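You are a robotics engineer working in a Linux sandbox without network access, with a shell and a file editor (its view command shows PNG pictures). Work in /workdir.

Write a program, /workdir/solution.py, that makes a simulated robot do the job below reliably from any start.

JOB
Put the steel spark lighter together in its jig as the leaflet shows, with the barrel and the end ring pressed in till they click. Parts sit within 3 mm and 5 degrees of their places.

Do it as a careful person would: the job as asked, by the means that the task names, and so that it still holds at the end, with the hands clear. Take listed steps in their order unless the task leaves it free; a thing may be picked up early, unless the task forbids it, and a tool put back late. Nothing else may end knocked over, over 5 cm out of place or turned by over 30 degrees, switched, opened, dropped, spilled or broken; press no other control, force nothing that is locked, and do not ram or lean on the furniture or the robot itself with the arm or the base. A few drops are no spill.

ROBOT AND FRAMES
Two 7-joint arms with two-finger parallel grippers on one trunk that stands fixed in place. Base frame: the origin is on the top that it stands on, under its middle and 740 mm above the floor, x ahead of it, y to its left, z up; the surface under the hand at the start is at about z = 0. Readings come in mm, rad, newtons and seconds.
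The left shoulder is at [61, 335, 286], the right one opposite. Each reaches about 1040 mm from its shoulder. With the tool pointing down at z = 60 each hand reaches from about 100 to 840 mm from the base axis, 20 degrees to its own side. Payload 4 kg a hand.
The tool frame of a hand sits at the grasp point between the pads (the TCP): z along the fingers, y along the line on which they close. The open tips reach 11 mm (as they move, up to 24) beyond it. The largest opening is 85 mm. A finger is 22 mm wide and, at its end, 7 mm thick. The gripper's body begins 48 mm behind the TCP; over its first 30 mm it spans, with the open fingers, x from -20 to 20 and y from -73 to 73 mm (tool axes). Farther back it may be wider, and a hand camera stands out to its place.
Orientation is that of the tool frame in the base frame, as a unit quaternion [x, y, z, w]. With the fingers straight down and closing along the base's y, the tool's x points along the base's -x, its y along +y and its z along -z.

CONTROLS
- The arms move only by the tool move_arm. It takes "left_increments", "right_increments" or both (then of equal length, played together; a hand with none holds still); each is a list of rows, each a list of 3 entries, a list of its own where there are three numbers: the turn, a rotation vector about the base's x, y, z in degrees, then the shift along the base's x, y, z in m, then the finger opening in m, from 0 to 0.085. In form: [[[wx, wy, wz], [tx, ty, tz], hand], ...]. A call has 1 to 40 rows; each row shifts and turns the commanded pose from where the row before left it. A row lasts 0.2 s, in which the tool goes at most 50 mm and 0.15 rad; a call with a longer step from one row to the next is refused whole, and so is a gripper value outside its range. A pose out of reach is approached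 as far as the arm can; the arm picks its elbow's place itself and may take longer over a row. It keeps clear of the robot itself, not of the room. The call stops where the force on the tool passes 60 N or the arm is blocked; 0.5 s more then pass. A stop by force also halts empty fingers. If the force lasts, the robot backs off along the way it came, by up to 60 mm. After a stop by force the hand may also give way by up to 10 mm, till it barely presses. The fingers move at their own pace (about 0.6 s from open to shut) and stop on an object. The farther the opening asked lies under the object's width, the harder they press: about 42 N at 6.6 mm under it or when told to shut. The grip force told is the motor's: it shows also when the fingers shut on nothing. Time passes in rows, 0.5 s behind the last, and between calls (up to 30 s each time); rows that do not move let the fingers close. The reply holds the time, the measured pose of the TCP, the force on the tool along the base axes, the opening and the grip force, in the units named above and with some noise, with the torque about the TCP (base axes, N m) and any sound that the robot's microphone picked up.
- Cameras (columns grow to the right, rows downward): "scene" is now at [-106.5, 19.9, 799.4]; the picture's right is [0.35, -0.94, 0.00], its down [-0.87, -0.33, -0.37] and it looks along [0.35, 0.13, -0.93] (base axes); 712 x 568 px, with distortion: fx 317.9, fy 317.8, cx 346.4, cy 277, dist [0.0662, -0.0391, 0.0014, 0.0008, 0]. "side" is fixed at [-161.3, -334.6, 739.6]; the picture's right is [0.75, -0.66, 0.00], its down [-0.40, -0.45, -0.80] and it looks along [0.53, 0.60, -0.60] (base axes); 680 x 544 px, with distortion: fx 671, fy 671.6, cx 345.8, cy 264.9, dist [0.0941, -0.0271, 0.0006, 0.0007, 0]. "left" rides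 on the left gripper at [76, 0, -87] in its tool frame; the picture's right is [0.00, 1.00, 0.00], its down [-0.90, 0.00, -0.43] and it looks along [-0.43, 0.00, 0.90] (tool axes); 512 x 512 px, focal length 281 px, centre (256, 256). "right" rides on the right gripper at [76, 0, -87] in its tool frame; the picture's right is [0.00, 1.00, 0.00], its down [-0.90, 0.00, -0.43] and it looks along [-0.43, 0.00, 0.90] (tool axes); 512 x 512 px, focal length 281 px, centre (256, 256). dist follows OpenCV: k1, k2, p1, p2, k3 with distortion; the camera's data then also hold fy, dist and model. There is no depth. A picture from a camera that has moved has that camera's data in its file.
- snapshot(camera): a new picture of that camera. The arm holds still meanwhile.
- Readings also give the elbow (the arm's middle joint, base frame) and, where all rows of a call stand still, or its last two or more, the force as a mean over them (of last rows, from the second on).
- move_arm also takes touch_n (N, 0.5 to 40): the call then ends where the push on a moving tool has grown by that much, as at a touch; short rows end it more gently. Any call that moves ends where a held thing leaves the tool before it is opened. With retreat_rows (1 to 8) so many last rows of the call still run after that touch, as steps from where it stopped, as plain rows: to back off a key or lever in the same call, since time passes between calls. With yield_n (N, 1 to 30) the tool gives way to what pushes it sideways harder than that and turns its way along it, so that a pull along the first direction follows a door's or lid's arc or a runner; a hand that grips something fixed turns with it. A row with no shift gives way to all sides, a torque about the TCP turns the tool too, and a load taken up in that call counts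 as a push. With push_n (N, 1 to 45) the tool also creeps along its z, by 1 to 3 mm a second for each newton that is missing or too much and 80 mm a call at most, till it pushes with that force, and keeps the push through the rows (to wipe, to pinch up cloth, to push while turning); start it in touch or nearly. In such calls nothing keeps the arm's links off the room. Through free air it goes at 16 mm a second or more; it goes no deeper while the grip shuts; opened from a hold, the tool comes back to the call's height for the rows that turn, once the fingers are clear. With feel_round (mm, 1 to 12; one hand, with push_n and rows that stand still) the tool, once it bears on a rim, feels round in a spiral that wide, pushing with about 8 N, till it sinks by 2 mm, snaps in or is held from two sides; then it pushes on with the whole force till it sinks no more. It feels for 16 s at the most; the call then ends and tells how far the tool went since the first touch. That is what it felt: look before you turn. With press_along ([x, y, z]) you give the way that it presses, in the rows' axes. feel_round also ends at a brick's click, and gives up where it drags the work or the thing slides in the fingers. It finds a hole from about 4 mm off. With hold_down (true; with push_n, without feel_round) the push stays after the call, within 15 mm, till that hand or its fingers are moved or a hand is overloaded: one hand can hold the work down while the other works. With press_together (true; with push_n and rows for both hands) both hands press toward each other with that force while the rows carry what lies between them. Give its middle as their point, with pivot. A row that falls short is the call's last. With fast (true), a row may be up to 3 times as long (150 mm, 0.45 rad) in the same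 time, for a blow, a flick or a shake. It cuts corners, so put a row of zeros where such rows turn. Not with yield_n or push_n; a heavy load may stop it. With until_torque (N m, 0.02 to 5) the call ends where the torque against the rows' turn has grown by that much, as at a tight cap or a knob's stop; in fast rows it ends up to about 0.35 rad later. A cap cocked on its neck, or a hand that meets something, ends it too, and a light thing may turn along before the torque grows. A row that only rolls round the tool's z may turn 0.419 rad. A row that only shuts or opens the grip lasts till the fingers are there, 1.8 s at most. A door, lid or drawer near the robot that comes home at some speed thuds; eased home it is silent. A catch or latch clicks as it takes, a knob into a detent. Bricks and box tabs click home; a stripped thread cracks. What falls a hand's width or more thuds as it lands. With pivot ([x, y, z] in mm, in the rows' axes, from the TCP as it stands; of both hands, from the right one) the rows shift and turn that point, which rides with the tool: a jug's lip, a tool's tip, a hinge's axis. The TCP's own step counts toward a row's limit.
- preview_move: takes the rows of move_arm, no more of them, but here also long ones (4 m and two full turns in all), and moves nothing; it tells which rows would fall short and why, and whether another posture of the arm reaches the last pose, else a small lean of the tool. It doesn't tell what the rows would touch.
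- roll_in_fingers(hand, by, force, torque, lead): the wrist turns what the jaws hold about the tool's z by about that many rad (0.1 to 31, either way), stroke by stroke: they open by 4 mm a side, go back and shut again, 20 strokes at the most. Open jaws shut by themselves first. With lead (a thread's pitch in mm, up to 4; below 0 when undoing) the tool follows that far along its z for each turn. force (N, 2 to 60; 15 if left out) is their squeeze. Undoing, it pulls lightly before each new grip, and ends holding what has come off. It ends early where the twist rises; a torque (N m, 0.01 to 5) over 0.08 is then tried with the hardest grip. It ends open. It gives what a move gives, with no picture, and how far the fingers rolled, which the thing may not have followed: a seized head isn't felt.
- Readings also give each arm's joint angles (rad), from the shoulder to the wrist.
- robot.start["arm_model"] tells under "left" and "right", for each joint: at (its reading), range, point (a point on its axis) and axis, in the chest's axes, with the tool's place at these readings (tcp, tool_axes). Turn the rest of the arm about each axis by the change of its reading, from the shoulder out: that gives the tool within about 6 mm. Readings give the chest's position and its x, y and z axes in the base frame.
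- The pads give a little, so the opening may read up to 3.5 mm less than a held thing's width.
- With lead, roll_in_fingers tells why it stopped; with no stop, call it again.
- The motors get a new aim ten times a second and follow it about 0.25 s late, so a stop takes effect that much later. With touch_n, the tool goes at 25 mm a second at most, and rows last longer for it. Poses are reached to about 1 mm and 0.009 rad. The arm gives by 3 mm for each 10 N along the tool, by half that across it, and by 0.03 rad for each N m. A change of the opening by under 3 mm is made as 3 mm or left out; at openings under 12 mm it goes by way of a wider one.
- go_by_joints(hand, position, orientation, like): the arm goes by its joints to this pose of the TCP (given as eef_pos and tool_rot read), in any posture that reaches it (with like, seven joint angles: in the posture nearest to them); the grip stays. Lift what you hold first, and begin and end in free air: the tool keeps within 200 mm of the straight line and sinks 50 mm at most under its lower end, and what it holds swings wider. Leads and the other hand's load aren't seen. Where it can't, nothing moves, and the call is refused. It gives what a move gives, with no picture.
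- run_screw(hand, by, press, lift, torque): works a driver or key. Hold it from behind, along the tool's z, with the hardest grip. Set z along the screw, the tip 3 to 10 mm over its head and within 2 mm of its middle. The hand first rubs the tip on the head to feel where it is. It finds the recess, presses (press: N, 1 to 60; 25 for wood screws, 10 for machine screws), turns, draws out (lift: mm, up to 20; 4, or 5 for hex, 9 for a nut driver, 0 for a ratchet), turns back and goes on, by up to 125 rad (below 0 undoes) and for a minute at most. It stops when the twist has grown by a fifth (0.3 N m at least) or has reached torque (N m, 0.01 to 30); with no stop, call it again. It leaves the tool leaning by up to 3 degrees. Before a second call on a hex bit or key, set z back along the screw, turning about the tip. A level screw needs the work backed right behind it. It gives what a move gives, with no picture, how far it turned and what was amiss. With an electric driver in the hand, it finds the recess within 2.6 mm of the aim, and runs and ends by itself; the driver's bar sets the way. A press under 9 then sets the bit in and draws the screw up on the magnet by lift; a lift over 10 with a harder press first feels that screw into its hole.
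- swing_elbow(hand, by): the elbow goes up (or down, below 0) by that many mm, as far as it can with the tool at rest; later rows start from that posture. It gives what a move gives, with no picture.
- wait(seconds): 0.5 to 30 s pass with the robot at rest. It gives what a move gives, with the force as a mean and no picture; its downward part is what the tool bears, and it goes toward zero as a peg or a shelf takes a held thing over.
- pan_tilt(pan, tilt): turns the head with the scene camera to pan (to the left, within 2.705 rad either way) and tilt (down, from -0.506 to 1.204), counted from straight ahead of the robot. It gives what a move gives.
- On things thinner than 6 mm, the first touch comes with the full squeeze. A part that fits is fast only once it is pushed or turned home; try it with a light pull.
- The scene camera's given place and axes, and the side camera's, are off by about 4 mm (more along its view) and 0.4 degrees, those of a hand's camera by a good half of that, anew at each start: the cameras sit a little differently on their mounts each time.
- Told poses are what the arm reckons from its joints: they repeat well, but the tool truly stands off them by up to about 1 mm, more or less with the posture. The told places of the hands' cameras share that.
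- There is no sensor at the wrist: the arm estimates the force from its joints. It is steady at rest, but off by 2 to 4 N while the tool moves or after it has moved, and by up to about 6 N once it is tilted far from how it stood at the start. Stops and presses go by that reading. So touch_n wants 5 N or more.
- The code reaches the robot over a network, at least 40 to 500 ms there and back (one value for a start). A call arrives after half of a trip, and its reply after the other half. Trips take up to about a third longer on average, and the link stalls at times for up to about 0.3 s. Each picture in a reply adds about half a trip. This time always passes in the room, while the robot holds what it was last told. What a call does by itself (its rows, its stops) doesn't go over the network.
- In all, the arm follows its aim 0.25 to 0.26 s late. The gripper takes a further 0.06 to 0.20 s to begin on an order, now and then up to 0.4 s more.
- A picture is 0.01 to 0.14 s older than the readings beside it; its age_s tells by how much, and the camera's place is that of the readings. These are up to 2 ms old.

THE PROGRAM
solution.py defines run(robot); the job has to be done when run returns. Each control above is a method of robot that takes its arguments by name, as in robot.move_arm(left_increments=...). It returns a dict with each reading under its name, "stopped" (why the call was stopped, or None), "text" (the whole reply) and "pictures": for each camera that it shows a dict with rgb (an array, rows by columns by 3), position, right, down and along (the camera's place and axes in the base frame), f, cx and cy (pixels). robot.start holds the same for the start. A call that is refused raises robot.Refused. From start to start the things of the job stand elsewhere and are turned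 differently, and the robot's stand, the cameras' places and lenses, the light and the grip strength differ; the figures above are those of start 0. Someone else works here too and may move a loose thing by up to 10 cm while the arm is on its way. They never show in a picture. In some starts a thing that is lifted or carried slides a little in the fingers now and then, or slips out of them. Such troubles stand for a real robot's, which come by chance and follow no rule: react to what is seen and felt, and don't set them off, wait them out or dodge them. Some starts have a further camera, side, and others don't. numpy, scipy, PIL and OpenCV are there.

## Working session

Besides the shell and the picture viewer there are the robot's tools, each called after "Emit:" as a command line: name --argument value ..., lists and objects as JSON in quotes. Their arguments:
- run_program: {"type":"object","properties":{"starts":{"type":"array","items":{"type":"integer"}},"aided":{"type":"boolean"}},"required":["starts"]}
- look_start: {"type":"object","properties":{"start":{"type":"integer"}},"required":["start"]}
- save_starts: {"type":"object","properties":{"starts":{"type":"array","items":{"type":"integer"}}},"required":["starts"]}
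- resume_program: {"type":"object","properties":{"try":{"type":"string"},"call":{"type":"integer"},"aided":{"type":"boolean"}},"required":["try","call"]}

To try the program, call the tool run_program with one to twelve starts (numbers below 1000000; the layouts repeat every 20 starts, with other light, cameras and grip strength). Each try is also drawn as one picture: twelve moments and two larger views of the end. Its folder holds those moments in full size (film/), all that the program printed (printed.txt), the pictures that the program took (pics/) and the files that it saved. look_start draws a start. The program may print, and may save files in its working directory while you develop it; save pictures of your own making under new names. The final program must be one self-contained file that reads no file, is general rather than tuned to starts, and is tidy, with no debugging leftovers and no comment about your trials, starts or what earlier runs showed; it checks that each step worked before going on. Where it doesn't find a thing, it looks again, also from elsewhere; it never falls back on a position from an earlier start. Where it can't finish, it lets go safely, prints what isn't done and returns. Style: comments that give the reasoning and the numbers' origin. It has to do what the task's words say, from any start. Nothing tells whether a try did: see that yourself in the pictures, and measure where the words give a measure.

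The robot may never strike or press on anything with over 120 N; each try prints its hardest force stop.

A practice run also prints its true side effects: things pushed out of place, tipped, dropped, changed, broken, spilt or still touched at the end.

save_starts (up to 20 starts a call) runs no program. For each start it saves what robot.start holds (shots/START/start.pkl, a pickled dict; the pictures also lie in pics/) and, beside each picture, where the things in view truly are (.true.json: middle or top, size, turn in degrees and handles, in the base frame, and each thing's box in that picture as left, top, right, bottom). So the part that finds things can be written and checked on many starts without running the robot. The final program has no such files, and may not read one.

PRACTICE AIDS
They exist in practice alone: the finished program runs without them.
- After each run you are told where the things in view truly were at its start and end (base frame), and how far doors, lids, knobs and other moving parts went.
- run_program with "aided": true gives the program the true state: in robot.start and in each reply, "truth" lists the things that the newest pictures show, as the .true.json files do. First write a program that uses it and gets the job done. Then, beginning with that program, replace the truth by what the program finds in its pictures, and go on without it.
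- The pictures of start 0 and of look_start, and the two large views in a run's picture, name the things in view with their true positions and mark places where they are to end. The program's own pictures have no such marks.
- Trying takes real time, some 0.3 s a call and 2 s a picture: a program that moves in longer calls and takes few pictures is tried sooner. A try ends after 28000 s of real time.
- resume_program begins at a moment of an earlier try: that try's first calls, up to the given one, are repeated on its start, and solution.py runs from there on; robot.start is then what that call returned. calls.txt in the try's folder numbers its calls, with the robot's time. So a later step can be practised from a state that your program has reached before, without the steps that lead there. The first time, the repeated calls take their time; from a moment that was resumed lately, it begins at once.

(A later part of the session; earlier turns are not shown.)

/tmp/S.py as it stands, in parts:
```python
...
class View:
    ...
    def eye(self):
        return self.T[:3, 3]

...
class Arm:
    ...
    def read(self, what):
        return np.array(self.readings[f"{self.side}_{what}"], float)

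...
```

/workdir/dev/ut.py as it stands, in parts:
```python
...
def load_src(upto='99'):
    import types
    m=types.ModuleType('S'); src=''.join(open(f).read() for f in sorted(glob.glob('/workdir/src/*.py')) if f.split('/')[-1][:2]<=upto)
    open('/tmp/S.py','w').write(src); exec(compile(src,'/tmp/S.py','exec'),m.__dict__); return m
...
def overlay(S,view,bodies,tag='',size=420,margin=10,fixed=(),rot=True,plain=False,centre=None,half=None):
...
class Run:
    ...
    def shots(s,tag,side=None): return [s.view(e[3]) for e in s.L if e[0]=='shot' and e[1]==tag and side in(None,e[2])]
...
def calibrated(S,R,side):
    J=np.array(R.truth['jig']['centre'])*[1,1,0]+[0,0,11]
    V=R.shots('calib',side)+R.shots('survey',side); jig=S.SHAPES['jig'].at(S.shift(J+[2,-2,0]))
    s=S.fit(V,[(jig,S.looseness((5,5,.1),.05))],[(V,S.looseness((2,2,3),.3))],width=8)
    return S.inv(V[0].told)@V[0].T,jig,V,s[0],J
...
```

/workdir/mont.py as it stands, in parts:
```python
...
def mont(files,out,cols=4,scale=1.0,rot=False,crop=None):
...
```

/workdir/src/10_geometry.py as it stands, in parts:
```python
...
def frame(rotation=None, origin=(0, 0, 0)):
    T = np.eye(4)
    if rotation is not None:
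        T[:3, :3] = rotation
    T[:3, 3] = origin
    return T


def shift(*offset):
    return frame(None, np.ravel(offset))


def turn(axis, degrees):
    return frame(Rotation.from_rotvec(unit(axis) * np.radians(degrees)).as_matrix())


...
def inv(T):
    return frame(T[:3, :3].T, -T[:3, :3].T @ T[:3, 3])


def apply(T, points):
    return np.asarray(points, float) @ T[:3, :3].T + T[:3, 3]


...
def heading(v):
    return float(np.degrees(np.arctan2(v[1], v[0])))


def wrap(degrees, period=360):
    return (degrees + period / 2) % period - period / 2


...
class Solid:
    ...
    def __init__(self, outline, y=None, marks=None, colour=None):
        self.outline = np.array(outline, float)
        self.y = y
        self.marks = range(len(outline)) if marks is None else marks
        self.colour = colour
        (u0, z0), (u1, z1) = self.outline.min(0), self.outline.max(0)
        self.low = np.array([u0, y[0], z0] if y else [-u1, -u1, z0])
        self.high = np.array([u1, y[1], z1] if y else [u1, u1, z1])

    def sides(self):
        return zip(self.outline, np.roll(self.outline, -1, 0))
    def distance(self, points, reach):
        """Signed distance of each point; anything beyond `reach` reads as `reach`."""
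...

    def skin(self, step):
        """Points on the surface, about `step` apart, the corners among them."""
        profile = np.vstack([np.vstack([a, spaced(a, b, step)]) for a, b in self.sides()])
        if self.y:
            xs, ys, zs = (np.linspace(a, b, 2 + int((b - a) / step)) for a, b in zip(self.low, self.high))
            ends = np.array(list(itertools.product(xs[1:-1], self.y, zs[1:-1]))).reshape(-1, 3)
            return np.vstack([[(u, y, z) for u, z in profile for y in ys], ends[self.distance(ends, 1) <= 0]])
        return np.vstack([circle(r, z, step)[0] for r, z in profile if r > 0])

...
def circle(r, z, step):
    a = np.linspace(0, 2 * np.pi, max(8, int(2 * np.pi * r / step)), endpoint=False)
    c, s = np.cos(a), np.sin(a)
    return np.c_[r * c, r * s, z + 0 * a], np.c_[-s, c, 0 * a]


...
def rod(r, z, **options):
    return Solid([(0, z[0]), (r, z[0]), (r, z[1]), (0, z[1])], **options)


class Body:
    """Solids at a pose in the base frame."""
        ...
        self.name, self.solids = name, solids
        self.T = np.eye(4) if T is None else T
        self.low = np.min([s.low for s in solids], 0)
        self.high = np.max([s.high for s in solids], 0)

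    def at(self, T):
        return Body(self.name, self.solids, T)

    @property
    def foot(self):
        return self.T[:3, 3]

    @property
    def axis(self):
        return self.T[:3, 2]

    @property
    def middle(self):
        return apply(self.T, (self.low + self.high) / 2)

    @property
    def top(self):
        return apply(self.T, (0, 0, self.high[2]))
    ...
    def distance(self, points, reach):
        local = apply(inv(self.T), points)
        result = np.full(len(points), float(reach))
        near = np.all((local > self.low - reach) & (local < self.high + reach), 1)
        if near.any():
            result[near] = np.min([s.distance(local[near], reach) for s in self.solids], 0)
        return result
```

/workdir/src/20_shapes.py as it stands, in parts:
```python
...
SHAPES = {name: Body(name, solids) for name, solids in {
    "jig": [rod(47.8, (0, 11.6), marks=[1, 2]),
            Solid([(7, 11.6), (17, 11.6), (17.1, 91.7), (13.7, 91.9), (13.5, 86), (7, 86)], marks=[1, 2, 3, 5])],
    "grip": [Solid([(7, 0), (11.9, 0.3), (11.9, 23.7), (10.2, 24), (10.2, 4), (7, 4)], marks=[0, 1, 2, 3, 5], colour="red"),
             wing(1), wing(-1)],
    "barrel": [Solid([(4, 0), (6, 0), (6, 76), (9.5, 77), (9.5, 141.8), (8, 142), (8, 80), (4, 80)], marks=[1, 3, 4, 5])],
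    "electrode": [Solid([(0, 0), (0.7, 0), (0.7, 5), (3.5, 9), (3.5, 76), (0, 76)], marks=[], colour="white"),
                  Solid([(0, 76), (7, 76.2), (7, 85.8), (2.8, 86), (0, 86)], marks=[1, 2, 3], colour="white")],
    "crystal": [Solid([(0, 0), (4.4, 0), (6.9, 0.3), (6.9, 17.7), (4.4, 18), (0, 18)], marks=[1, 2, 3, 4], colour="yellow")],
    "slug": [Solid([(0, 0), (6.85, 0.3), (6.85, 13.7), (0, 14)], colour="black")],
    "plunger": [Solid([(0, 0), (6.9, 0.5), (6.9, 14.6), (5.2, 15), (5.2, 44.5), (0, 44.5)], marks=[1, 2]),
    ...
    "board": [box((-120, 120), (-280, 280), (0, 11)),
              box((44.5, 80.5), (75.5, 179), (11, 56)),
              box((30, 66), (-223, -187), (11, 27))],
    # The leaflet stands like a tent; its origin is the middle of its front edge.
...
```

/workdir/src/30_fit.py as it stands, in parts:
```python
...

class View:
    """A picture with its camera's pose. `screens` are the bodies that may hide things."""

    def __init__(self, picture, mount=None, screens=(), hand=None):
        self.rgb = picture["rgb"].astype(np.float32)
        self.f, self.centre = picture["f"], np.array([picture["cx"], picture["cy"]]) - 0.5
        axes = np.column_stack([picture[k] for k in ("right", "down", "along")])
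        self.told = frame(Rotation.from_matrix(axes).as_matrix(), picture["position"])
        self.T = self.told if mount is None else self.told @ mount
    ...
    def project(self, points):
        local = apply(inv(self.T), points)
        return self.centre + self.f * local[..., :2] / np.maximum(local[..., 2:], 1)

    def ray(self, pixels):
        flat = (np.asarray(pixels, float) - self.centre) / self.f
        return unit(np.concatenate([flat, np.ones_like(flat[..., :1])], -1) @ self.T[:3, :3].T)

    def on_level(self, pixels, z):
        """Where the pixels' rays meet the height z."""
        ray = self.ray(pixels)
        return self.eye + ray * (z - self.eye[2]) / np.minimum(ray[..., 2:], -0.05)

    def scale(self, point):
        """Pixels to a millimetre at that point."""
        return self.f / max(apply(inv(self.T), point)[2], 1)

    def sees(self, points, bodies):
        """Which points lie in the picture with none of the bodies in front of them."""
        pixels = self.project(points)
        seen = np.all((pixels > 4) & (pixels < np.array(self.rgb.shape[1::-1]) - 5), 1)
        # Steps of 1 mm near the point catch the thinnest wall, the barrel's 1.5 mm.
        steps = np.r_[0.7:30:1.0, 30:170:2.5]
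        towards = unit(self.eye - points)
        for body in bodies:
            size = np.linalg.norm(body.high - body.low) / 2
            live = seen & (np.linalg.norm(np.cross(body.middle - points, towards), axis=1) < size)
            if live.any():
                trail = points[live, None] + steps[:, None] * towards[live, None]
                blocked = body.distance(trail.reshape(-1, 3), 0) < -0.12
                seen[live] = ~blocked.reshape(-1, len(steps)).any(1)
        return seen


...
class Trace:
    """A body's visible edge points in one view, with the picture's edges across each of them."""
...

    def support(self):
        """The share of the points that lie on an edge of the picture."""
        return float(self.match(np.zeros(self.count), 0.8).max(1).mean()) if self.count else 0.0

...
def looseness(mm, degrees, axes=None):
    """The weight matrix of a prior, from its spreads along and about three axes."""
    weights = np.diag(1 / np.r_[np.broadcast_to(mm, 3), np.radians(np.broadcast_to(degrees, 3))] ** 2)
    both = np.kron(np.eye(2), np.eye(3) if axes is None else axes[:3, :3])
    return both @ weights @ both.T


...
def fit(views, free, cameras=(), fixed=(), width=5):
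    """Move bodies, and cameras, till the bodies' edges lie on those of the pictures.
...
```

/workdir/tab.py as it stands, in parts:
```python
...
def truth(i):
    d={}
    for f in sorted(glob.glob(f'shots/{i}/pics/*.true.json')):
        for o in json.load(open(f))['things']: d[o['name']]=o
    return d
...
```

View /workdir/a.png

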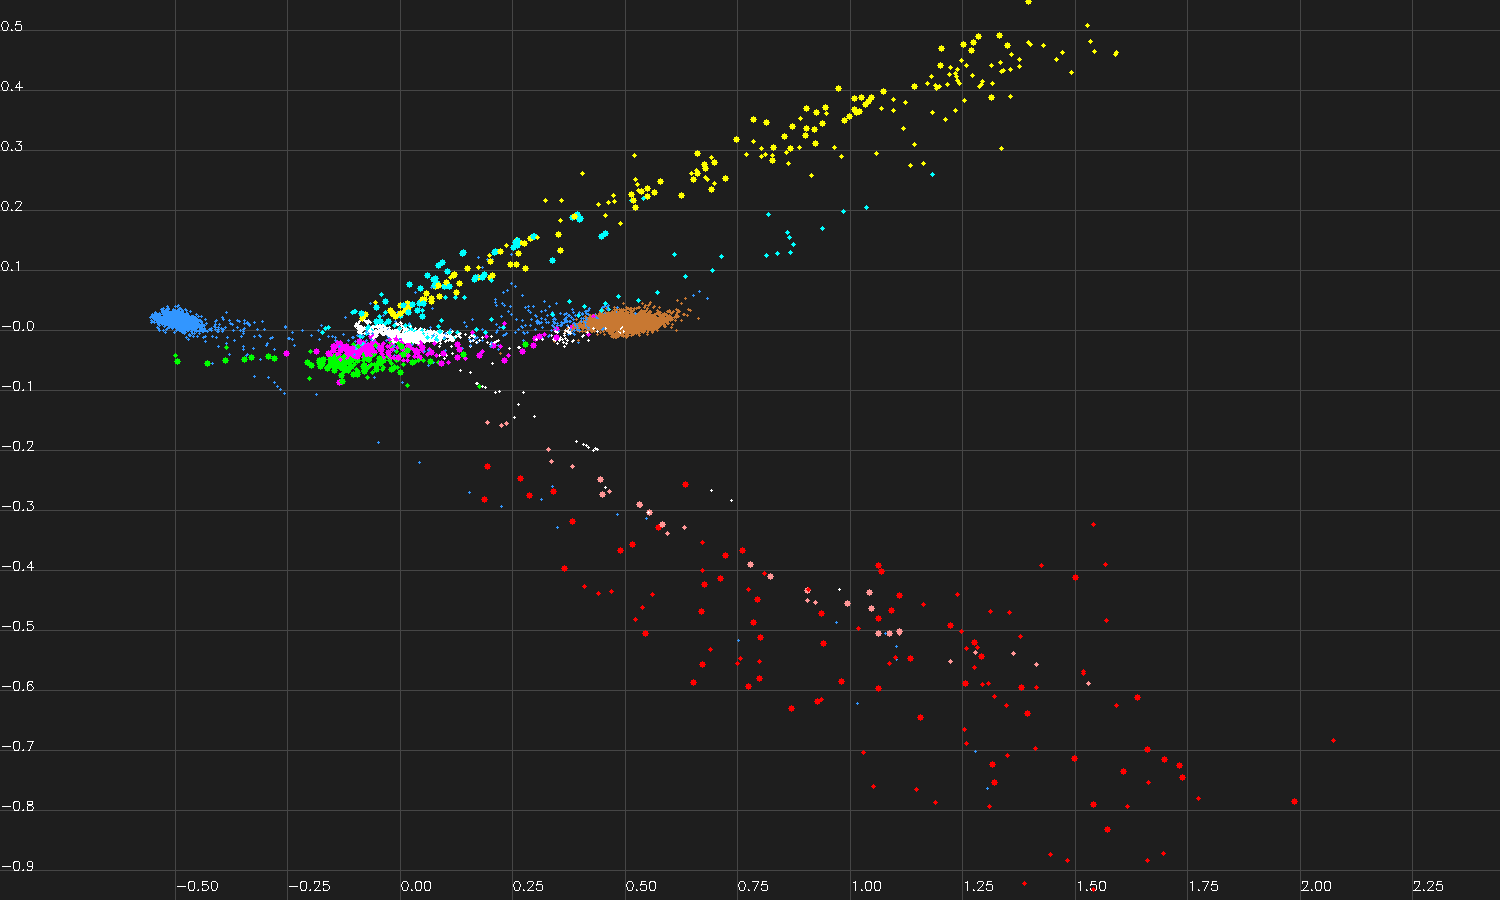

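```bash
cd /workdir && python3 - <<'EOF'
s=open('src/30_fit.py').read()
a=s.index('class View'); b=s.index('    @property\n    def eye')
s=s[:a]+'''def ramp(values, zero, one):
    return np.clip((values - zero) / (one - zero), 0, 1)


def colour_classes(rgb):
    """How blue, red, yellow and grey each pixel is, from 0 to 1, whatever the light.

    Ratios of the channels don't change in shade. With the board's blue set to a
    warmth of -0.48, wood reads +0.5 and steel, black and white about 0; red has
    a greenness under -0.2, yellow over 0.12, and all else about 0.
    """
    r, g, b = np.moveaxis(np.log(cv2.GaussianBlur(rgb, (0, 0), 0.8) + 6), 2, 0)
    warmth, green = r - b, g - (r + b) / 2
    board = (warmth < -0.2) & (g > np.log(60))
    if board.sum() > 1000:
        warmth, green = warmth - np.median(warmth[board]) - 0.48, green - np.median(green[board]) + 0.02
    red, yellow = ramp(green, -0.12, -0.24), ramp(green, 0.08, 0.16)
    plain = 1 - np.maximum(red, yellow)
    return {"blue": ramp(warmth, -0.28, -0.38) * plain, "red": red, "yellow": yellow,
            "grey": ramp(np.abs(warmth + 0.02), 0.33, 0.23) * plain}


class View:
    """A picture with its camera's pose. `screens` are the bodies that may hide things."""

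    def __init__(self, picture, mount=None, screens=()):
        self.f, self.centre = picture["f"], np.array([picture["cx"], picture["cy"]]) - 0.5
        self.rgb = picture["rgb"].astype(np.float32)
        if "dist" in picture:
            lens = np.array([[self.f, 0, self.centre[0]], [0, self.f, self.centre[1]], [0, 0, 1]])
            self.rgb = cv2.undistort(self.rgb, lens, np.array(picture["dist"], float))
        axes = np.column_stack([picture[k] for k in ("right", "down", "along")])
        self.told = frame(Rotation.from_matrix(axes).as_matrix(), picture["position"])
        self.T = self.told if mount is None else self.told @ mount
        self.screens = list(screens)
        self.colours = colour_classes(self.rgb)
        # Light smoothing takes out the grain; slopes are taken relative to the
        # brightness, so that an edge counts alike in light and in shade.
        smooth = cv2.GaussianBlur(self.rgb, (0, 0), 0.6)
        self.slopes = [cv2.Scharr(smooth, -1, dx, 1 - dx) / 32 for dx in (1, 0)]
        self.level = cv2.GaussianBlur(self.rgb.mean(2), (0, 0), 2.5) + 25

'''+s[b:]
s=s.replace('''    def sees(self''','''    def cover(self, bodies):
        """A mask of the pixels that the bodies cover, each solid taken as convex."""
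        mask = np.zeros(self.rgb.shape[:2], np.uint8)
        for body in bodies:
            for solid in body.solids:
                points = apply(body.T, solid.corners)
                points = points[(points - self.eye) @ self.T[:3, 2] > 20]
                if len(points) > 2:
                    cv2.fillConvexPoly(mask, cv2.convexHull(np.int32(self.project(points) * 8)), 1, shift=3)
        return mask

    def sees(self''')
open('src/30_fit.py','w').write(s)
s=open('src/10_geometry.py').read()
s=s.replace('''        self.high = np.array([u1, y[1], z1] if y else [u1, u1, z1])
''','''        self.high = np.array([u1, y[1], z1] if y else [u1, u1, z1])
        self.corners = np.vstack([[(u, y[0], z), (u, y[1], z)] if y else circle(u, z, 2.5)[0] for u, z in self.outline])
''')
s=s.replace('''    def skin(self, step):
        return apply(self.T, np.vstack([s.skin(step) for s in self.solids]))
''','''    @property
    def corners(self):
        return apply(self.T, np.vstack([s.corners for s in self.solids]))

    def skin(self, step):
        return apply(self.T, np.vstack([s.skin(step) for s in self.solids]))
''')
open('src/10_geometry.py','w').write(s)
s=open('src/20_shapes.py').read()
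s=s.replace('colour="black"','colour="grey"').replace('colour="white"','colour="grey"').replace('marks=[1, 3, 4, 5])','marks=[1, 3, 4, 5], colour="grey")')
s=s.replace('rod(47.8, (0, 11.6), marks=[1, 2])','rod(47.8, (0, 11.6), marks=[1, 2], colour="grey")').replace('(7, 86)], marks=[1, 2, 3, 5])','(7, 86)], marks=[1, 2, 3, 5], colour="grey")')
open('src/20_shapes.py','w').write(s)
EOF
cat > src/35_find.py <<'EOF'


# --------------------------------------------------------------------------
# Finding things in pictures
# --------------------------------------------------------------------------

# Both ends of these look and fit alike.
REVERSIBLE = ("crystal", "slug")
# Edge support plus colour fill: a right pose scores over 1, a wrong thing under 0.8.
FOUND, SURE = 0.85, 1.15


def square(size):
    return np.ones((size, size), np.uint8)


def spread(view, mask, z):
    """The mask's biggest patch, laid on the height z."""
    contours = cv2.findContours(mask, cv2.RETR_EXTERNAL, cv2.CHAIN_APPROX_SIMPLE)[0]
    if not contours:
        return np.zeros((0, 2), np.float32)
    return view.on_level(max(contours, key=cv2.contourArea)[:, 0], z)[:, :2].astype(np.float32)


def find_board(views):
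    """The board, from the outline of its blue top; None if too little of it shows."""
    masks = [cv2.morphologyEx(np.uint8(v.colours["blue"] > 0.5), cv2.MORPH_OPEN, square(3)) for v in views]
    points = np.vstack([spread(v, cv2.morphologyEx(m, cv2.MORPH_CLOSE, square(9)), 11) for v, m in zip(views, masks)])
    if len(points) < 4:
        return None
    (x, y), (a, b), degrees = cv2.minAreaRect(points)
    if abs(min(a, b) - 240) > 40 or abs(max(a, b) - 560) > 100:
        return None
    return SHAPES["board"].at(shift(x, y, 0) @ turn(Z, wrap(degrees + 90 * (a > b), 180)))


def find_leaflet(views, board):
    """The leaflet, from the long edge on which its pale sheet stands behind the board."""
    points = []
    for view in views:
        pixels = np.stack(np.meshgrid(*map(np.arange, view.rgb.shape[1::-1])), -1)
        x, y, _ = np.moveaxis(apply(inv(board.T), view.on_level(pixels, 0)), 2, 0)
        mask = np.uint8((view.colours["grey"] > 0.5) & (x > 115) & (np.abs(y) < 500))
        # Opening by 15 pixels (25 mm) takes off any part that leans on the sheet.
        points.append(spread(view, cv2.morphologyEx(mask, cv2.MORPH_OPEN, square(15)), 0))
    points = np.vstack(points)
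    if len(points) < 4:
        return None
    hull = cv2.approxPolyDP(cv2.convexHull(points), 9, True)[:, 0]
    edges = [(a, b) for a, b in zip(hull, np.roll(hull, -1, 0)) if abs(np.linalg.norm(b - a) - 420) < 40]
    if not edges:
        return None
    a, b = min(edges, key=lambda e: (e[0] + e[1]) @ board.T[:2, 0])
    return SHAPES["leaflet"].at(shift(*(a + b) / 2, 0) @ turn(Z, wrap(heading(b - a) + 90, 180)))


def ground(world, point):
    """The height of what a part at that place would rest on."""
    tops = [0.0]
    for body in (world[name] for name in ("board", "jig") if name in world):
        x, y, _ = apply(inv(body.T), point)
        tops += [body.foot[2] + s.high[2] for s in body.solids if s.distance(np.array([[x, y, s.high[2] - 0.1]]), 1) < 0]
    return max(tops)


def painted(body):
    """The coloured solids of a body, as a body."""
    return Body(body.name, [s for s in body.solids if s.colour], body.T)


def attitudes(name, upright):
    """The ways in which the part may stand, or else lie or lean, so close that its ends move by 8 mm."""
    shape = SHAPES[name]
    step = min(30, np.degrees(8 / np.linalg.norm(shape.corners - painted(shape).middle, axis=1).max()))
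    spins = np.arange(0, 180, step) if name == "grip" else [0]
    if upright:
        return [turn(Z, s) for s in spins]
    # Besides lying flat, parts lean on the board's edge or the leaflet by about 35 or 70 degrees.
    tilts = {"grip": (90,), "jig": (), "barrel": (90,), "electrode": (90,)}.get(name, (35, 70, 90, 110, 145))
    result = [turn(Z, h) @ turn(X, t) for t in tilts if t <= 90 or name not in REVERSIBLE for h in np.arange(0, 360, step)]
    if name == "grip":
        result += [turn(Z, h) @ turn(X, 30) @ turn(Z, s) for h in range(0, 360, 45) for s in range(0, 180, 20)]
    if name in ("grip", "ring"):
        result += [turn(Z, s) @ turn(X, 180) for s in spins]
    return result


def colour_map(view, name, others):
    """Where the picture has the part's colour, leaving out what the other things explain."""
    colour = painted(SHAPES[name]).solids[0].colour
    known = [b for b in others + view.screens if b.name not in ("table", "board")]
    if colour == "grey":
        # The holes in the rack and in the holder are grey too.
        known += [Body("board", b.solids[1:], b.T) for b in others if b.name == "board"]
    else:
        known = [b for b in known if any(s.colour == colour for s in b.solids) or b.name == "electrode"]
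    return view.colours[colour] * (1 - cv2.dilate(view.cover(known), square(3)))


def likeness(views, maps, body, others, sigma=0.8):
    """Edge support, plus how well the colour fills the body's outline and stops there."""
    scores, weights = [0], [1e-9]
    for view, colours in zip(views, maps):
        trace = Trace(view, body, others, max(2, 2 * sigma))
        inside = view.cover([painted(body)])
        if trace.count < 12 or not inside.any():
            continue
        around = cv2.dilate(inside, square(9)) - cv2.dilate(inside, square(3))
        fill = cv2.mean(colours, inside)[0] - cv2.mean(colours, around)[0]
        scores.append(trace.support(sigma) + fill)
        weights.append(trace.count)
    return float(np.average(scores, weights=weights))


def resting(body):
    """The prior of a part at rest: standing, it can only shift and spin."""
    if min(body.tilt, 180 - body.tilt) < 4:
        return looseness((4, 4, 0.7), (1, 1, 15) if body.name in ("barrel", "electrode") else (0.3, 0.3, 15))
    return looseness((4, 4, 2), 12)


def track(views, body, world, width=5):
    """The body fitted afresh from where it was, with its score."""
    body, others = body.at(body.T), [b for b in world.values() if b.name != body.name]
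    fit(views, [(body, resting(body))], fixed=others, width=width)
    return likeness(views, [colour_map(v, body.name, others) for v in views], body, others), body


def search(views, name, world, near=None):
    """The best (score, body) for the part, on any patch of its colour (within 45 mm of `near`)."""
    shape, others = SHAPES[name], [b for b in world.values() if b.name != name]
    maps = [colour_map(v, name, others) for v in views]
    size = np.prod(np.sort(painted(shape).high - painted(shape).low)[1:])
    patches = []
    for view, colours in zip(views, maps):
        # Opening takes off the grey line where blue and wood meet.
        mask = cv2.morphologyEx(np.uint8(colours > 0.5), cv2.MORPH_OPEN, square(3))
        _, _, stats, centres = cv2.connectedComponentsWithStats(mask)
        for area, pixel in zip(stats[1:, cv2.CC_STAT_AREA], centres[1:]):
            on_ray = near is None or np.linalg.norm(np.cross(near - view.eye, view.ray(pixel))) < 45
            if on_ray and 0.1 < area / view.scale(view.on_level(pixel, 20)) ** 2 / size < 3:
                patches.append((view, pixel))
    best = (0, None)
    for upright in (True, False):
        guesses = []
        for (view, pixel), T in itertools.product(patches, attitudes(name, upright)):
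            anchor, corners = painted(shape.at(T)).middle, shape.at(T).corners
            lowest = corners[corners[:, 2] < corners[:, 2].min() + 0.3].mean(0)
            # The patch gives a line of sight; resting on the ground gives the place along it.
            for level in {ground(world, view.on_level(pixel, z + anchor[2] - lowest[2]) + lowest - anchor) for z in (0, 11)}:
                body = shape.at(shift(view.on_level(pixel, level + anchor[2] - lowest[2]) - anchor) @ T)
                if not any(b.distance(body.corners, 0).min() < -6 for b in others if b.name in ("leaflet", "robot")):
                    guesses.append((likeness(views, maps, body, others, 2), body))
        for _, body in sorted(guesses, key=lambda g: -g[0])[:3 if upright else 6]:
            score, body = track(views, body, world)
            # A leaning pose has more freedom to fit, so it has to be clearly better.
            if score > best[0] + (0.05 if best[1] and not upright and best[1].tilt < 4 else 0):
                best = (score, body)
        if best[0] > SURE:
            break
    return best
EOF
sed -i 's/    def support(self):/    def support(self, sigma=0.8):/; s/self.match(np.zeros(self.count), 0.8)/self.match(np.zeros(self.count), sigma)/' src/30_fit.py
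cat > t5.py <<'EOF'
from dev.ut import *
S=load_src(); import time
for i in range(20):
    s=pickle.load(open(f'shots/{i}/start.pkl','rb')); b=S.find_board([S.View(s['pictures']['scene'])])
    from tab import truth
    print(i,None if b is None else ((b.foot-truth(i)['spark lighter board']['centre'])[:2].round(),round(S.heading(b.T[:,0]),1)),end=' | ')
print()
ims=[]
for d in DATA:
    R=Run(S,d); V=[]
    for side in('left','right'):
        m,jig,W,s,J=calibrated(S,R,side); V.append(W[3])
    b=S.find_board(V); b0=b.foot.copy(); l=S.find_leaflet(V,b); l0=l.foot.copy()
    s=S.fit(V,[(b,S.looseness((5,5,.1),(.01,.01,1))),(l,S.looseness((5,5,.1),(.01,.01,1)))],fixed=[jig],width=8)
    o=R.truth['leaflet']; lt=(S.shift(np.array(o['centre'])*[1,1,0])@S.turn(S.Z,o['yaw']+90)@S.shift(-96.5,0,0))[:3,3]
    print(d[-7:],np.array(s),(b0-J)[:2],(b.foot-J)[:2],'%.1f'%S.heading(b.T[:,0]),(l0-lt)[:2],(l.foot-lt)[:2],'%.1f'%(S.heading(l.T[:,0])-o['yaw']-90))
    if len(ims)<4: ims+=[overlay(S,v,[b,l],size=1000,rot=False,centre=(256,256),half=256)[:560] for v in V]
mont(ims,'a.png',2)
EOF
python3 t5.py
```

```text
0 (array([-1.,  5.]), 0.1) | 1 (array([1., 6.]), -0.1) | 2 (array([-2.,  7.]), -0.6) | 3 (array([-10.,   4.]), 0.2) | 4 (array([-2.,  3.]), 0.2) | 5 (array([-3., -1.]), 0.2) | 6 (array([3., 5.]), -0.0) | 7 (array([-2.,  4.]), 0.0) | 8 (array([-6., -7.]), -0.2) | 9 (array([-6.,  1.]), 0.0) | 10 (array([-6., -3.]), 0.3) | 11 (array([-9., -4.]), 0.0) | 12 (array([-0., -0.]), 0.1) | 13 (array([ 5., -5.]), -0.1) | 14 (array([  0., -10.]), -0.5) | 15 (array([-4.,  1.]), 0.1) | 16 (array([-2., -5.]), -0.1) | 17 (array([2., 3.]), -0.1) | 18 (array([-6.,  7.]), 0.2) | 19 (array([-14.,   5.]), 0.4) | 
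_start1 [0.65 0.76] [-9.13 -0.29] [-9.56 -0.07] 0.2 [1.33 1.88] [ 1.66 -0.1 ] -0.3
start10 [0.58 0.69] [-11.5    0.94] [-8.96 -0.36] 0.3 [ 1.7  -0.32] [1.64 0.23] 0.0
start22 [0.67 0.87] [-10.29  -0.25] [-10.38  -0.13] 0.1 [-0.59 -5.08] [0.05 0.55] -0.3
start23 [0.66 0.8 ] [-9.98  0.29] [-10.37   0.55] 0.1 [-0.2   0.89] [0.46 1.8 ] -0.4
start26 [0.61 0.73] [-11.49   0.72] [-11.68  -0.35] -0.1 [-1.88 -1.64] [-1.36  1.69] 0.1
start27 [0.63 0.68] [-9.73  0.03] [-10.85  -0.06] 0.4 [-0.11 -0.1 ] [0.28 1.01] 0.3
start28 [0.67 0.77] [-9.74  1.56] [-10.24   1.89] 0.0 [0.5 1.8] [0.51 0.97] -0.5
start32 [0.69 0.86] [-9.78 -2.1 ] [-10.09  -1.05] 0.1 [ 1.38 -0.74] [ 1.14 -1.17] 0.0
start33 [0.63 0.83] [-8.72  0.65] [-9.75  1.41] 0.1 [-0.1   0.89] [1.   0.81] 0.1
start35 [0.68 0.81] [-10.97   0.13] [-9.98  0.78] 0.1 [0.76 0.09] [1.01 0.37] 0.4
start36 [0.59 0.58] [-10.31  -0.03] [-11.33  -0.64] -0.2 [-0.81 -1.02] [-0.72 -1.32] -0.1
start38 [0.67 0.9 ] [-9.93  1.6 ] [-9.96  0.47] 0.3 [0.1  0.34] [0.55 0.34] 0.1
```

View /workdir/a.png

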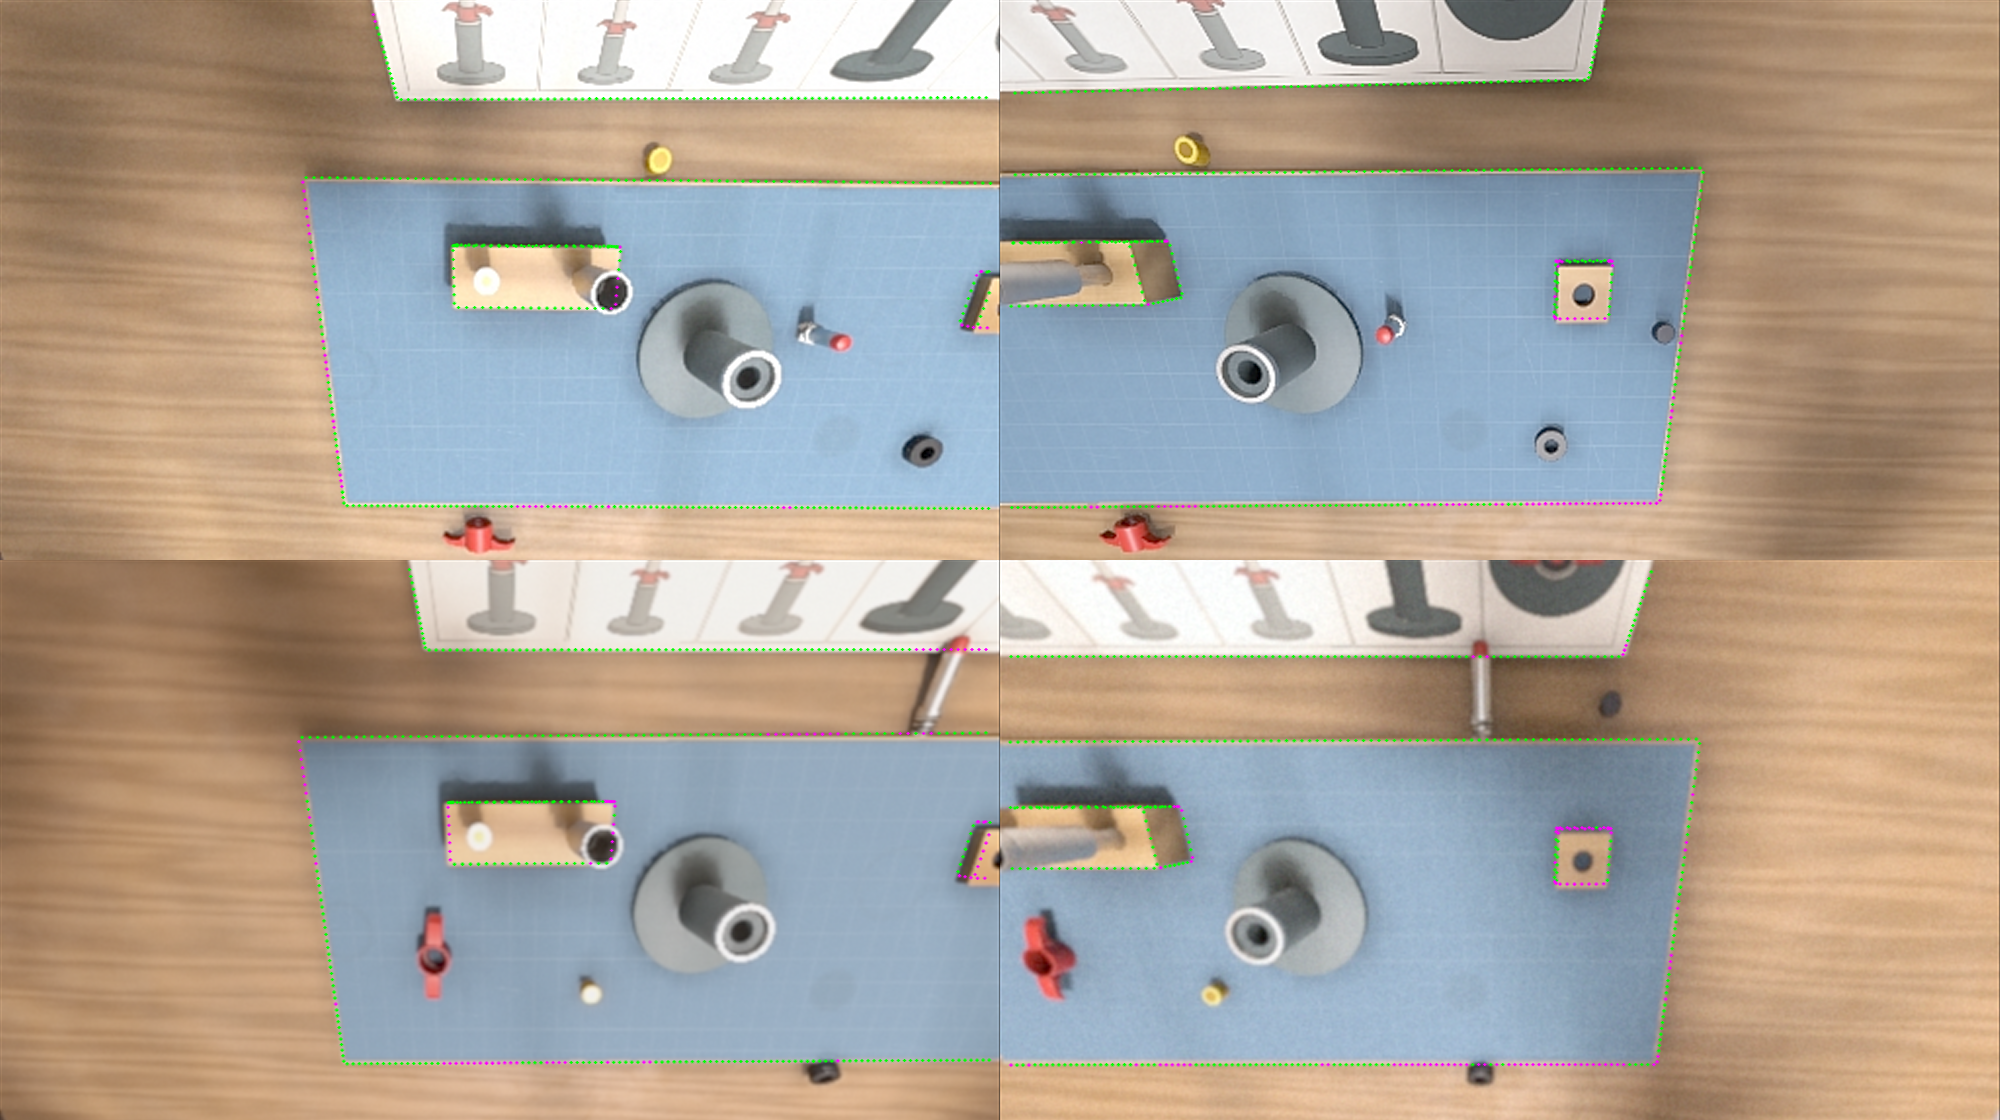

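```bash
cd /workdir && sed -i 's/box((44.5, 80.5), (75.5, 179), (11, 56))/box((44.5, 80.5), (75.5, 180.5), (11, 56))/; s/box((30, 66), (-223, -187), (11, 27))/box((28, 64), (-223, -187), (11, 27))/' src/20_shapes.py
cat > t6.py <<'EOF'
from dev.ut import *
S=load_src(); import time
from multiprocessing import Pool
cv2.setNumThreads(1)
def job(d):
    R=Run(S,d); V=[]; M={}; out=''; ims=[]
    for side in('left','right'):
        M[side],jig,W,s,J=calibrated(S,R,side); V.append(W[3])
    w={n:S.SHAPES[n].at(np.eye(4)) for n in('table','robot')}
    b=w['board']=S.find_board(V); l=w['leaflet']=S.find_leaflet(V,b)
    S.fit(V,[(b,S.looseness((5,5,.1),(.01,.01,1))),(l,S.looseness((5,5,.1),(.01,.01,1)))],fixed=[jig],width=8)
    def rep(n,s,b,t):
        o=R.truth[n]
        if b is None: return f' {n[:4]} NONE'
        e=np.linalg.norm(b.middle-o['centre']); dt=b.tilt-o['tilt']%180
        return f' {n[:4]} {s:.2f} e{e:.1f}'+(f' dt{dt:.0f}' if abs(dt)>2 else '')+(f' [{t:.0f}s]' if t>1.5 else '')+('!!' if e>4 or abs(dt)>8 else '')
    for n,y in(('barrel',98),('electrode',158)):
        s,w[n]=S.track(V,S.SHAPES[n].at(b.T@S.shift(62.5,y,11)),w); out+=rep(n,s,w[n],0)
    for n in('jig','grip','plunger','ring','crystal','slug'):
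        t=time.time(); s,x=S.search(V,n,w); out+=rep(n,s,x,time.time()-t)
        if x: w[n]=x
    out+='\n     close:'
    for n in('barrel','electrode','grip','plunger','ring','crystal','slug'):
        for side in M:
            W=R.shots(n,side)
            if not W: continue
            for v in W: v.T=v.told@M[side]
            t=time.time(); s,x=S.track(W,w[n],w) if n in('barrel','electrode') else S.search(W,n,w,np.array(R.truth[n]['centre'])); out+=rep(n,s,x,time.time()-t)
            if x and (R.truth[n]['tilt']>2 or s<1.05 or x.tilt>3) and n not in('barrel','electrode'): ims+=[overlay(S,v,[x],d[-7:]+' %.2f'%s,size=330,fixed=[b],rot=False) for v in W]
    return d[-7:]+out,ims
res=Pool(2).map(job,DATA)
for o,_ in res: print(o)
mont([i for _,im in res for i in im],'a.png',6)
EOF
OMP_NUM_THREADS=1 python3 t6.py
```

```text
_start1 barr 0.75 e0.9 elec 0.73 e0.4 jig 1.64 e0.9 grip 1.23 e1.7 [15s] plun 1.50 e0.9 ring 1.36 e1.0 crys 1.63 e0.7 slug 1.24 e2.7 dt17 [12s]!!
     close: barr 0.94 e0.8 elec 0.93 e0.7 grip 1.43 e1.4 [8s] plun 1.66 e1.1 ring 1.53 e1.2 crys 1.63 e0.9 slug 1.27 e0.9
start10 barr 0.59 e1.6 elec 0.79 e0.8 jig 1.57 e1.2 grip 1.37 e1.8 plun 0.95 e2.7 dt-4 [6s] ring 0.93 e355.5 dt56 [11s]!! crys 0.82 e4.2 dt32!! slug 1.31 e2.0
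     close: barr 1.19 e1.0 elec 0.77 e0.7 grip 1.50 e0.7 plun 0.98 e1.0 [2s] ring 1.42 e0.5 [3s] crys 1.18 e1.1 slug 1.11 e1.5
start22 barr 0.71 e0.6 elec 0.86 e0.7 jig 1.68 e0.5 grip 1.42 e0.7 [2s] plun 1.49 e0.6 ring 1.32 e0.7 crys 0.99 e0.6 slug 1.23 e0.7
     close: barr 0.85 e0.3 elec 0.80 e0.5 grip 1.47 e0.6 plun 1.47 e0.9 ring 1.44 e0.9 crys 1.53 e0.6 slug 1.12 e1.4 dt15 [2s]!!
start23 barr 0.65 e0.5 elec 0.50 e0.3 jig 1.65 e1.1 grip 1.16 e762.0 dt-59 [6s]!! plun 1.63 e0.5 ring 1.02 e462.8 dt41 [10s]!! crys 0.92 e0.5 slug 0.99 e1.1 [7s]
     close: barr 0.82 e0.7 elec 0.82 e0.7 grip 1.31 e1.9 dt-4 [5s] plun 1.57 e0.5 ring 0.64 e1.0 [2s] crys 1.64 e0.5 slug 1.26 e0.1
start26 barr 0.62 e1.4 elec 0.80 e1.6 jig 1.60 e1.8 grip 1.33 e2.1 plun 1.29 e3.0 ring 1.33 e1.9 crys 0.94 e1.6 slug 1.30 e3.0
     close: barr 1.18 e1.5 elec 0.79 e1.5 grip 1.42 e2.0 ring 1.39 e1.3 crys 1.45 e1.2
start27 barr 0.72 e1.8 elec 0.70 e1.1 jig 1.65 e1.6 grip 1.45 e1.5 plun 1.20 e2.7 dt3 [6s] ring 1.26 e1.2 crys 1.06 e0.3 slug 1.22 e0.9
     close: barr 1.11 e1.4 elec 0.96 e1.4 plun 1.21 e2.0 [2s] ring 1.53 e1.1 crys 1.31 e0.7 slug 1.22 e1.4
start28 barr 0.80 e0.8 elec 0.81 e0.9 jig 1.64 e1.9 grip 1.30 e1.7 plun 1.47 e1.7 ring 1.30 e1.1 crys 0.93 e1.3 slug 0.98 e1.1 [12s]
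     close: barr 0.90 e0.6 elec 0.79 e1.0 grip 1.43 e0.9 plun 1.63 e1.7 ring 1.45 e1.5 crys 1.64 e0.5 slug 1.28 e1.4
start32 barr 0.78 e1.1 elec 0.89 e1.0 jig 1.74 e2.0 grip 1.44 e94.5!! plun 1.39 e2.0 ring 1.19 e1.0 dt-7 [10s] crys 1.04 e1.0 slug 1.18 e0.4
     close: barr 1.13 e1.2 elec 0.97 e1.1 grip 1.43 e1.7 plun 1.52 e1.3 ring 1.35 e1.1 [2s] crys 1.57 e0.7 slug 1.28 e1.1
start33 barr 0.72 e1.2 elec 0.69 e0.9 jig 1.64 e1.7 grip 1.35 e1.1 [2s] plun 1.58 e1.5 ring 1.41 e0.8 dt3 [12s] crys 0.83 e1.8 slug 1.32 e1.0
     close: barr 0.90 e0.3 elec 0.88 e0.7 grip 1.51 e2.1 plun 1.62 e1.3 ring 1.37 e0.4 [3s] crys 1.24 e0.9 slug 1.16 e4.2 dt31 [2s]!!
start35 barr 0.79 e0.8 elec 0.87 e0.6 jig 1.67 e1.4 grip 1.41 e1.0 [2s] plun 1.50 e1.9 ring 1.14 e2.3 [8s] crys 1.19 e1.4 slug 1.27 e0.4
     close: barr 0.99 e0.9 elec 0.83 e1.0 grip 1.49 e1.1 plun 1.62 e1.0 ring 1.44 e0.6 [2s] crys 1.54 e0.9 slug 1.19 e0.7
start36 barr 0.75 e1.7 elec 0.83 e0.3 jig 1.60 e1.4 grip 1.39 e1.4 [2s] plun 1.30 e0.5 ring 1.26 e1.1 crys 1.00 e1.0 slug 1.04 e0.9 [12s]
     close: barr 1.33 e0.3 elec 0.90 e0.7 grip 1.49 e1.7 plun 1.62 e0.8 ring 1.46 e0.6 crys 1.68 e1.7 slug 1.23 e1.0
start38 barr 0.83 e0.4 elec 0.82 e0.8 jig 1.70 e1.6 grip 1.49 e1.2 plun 1.51 e0.8 ring 1.37 e0.6 crys 1.06 e3.7 dt5 slug 1.23 e0.7
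     close: barr 1.27 e1.2 elec 0.81 e0.6 grip 1.56 e1.0 plun 1.60 e1.5 ring 1.52 e0.6 crys 1.33 e0.7 slug 1.26 e1.5
```

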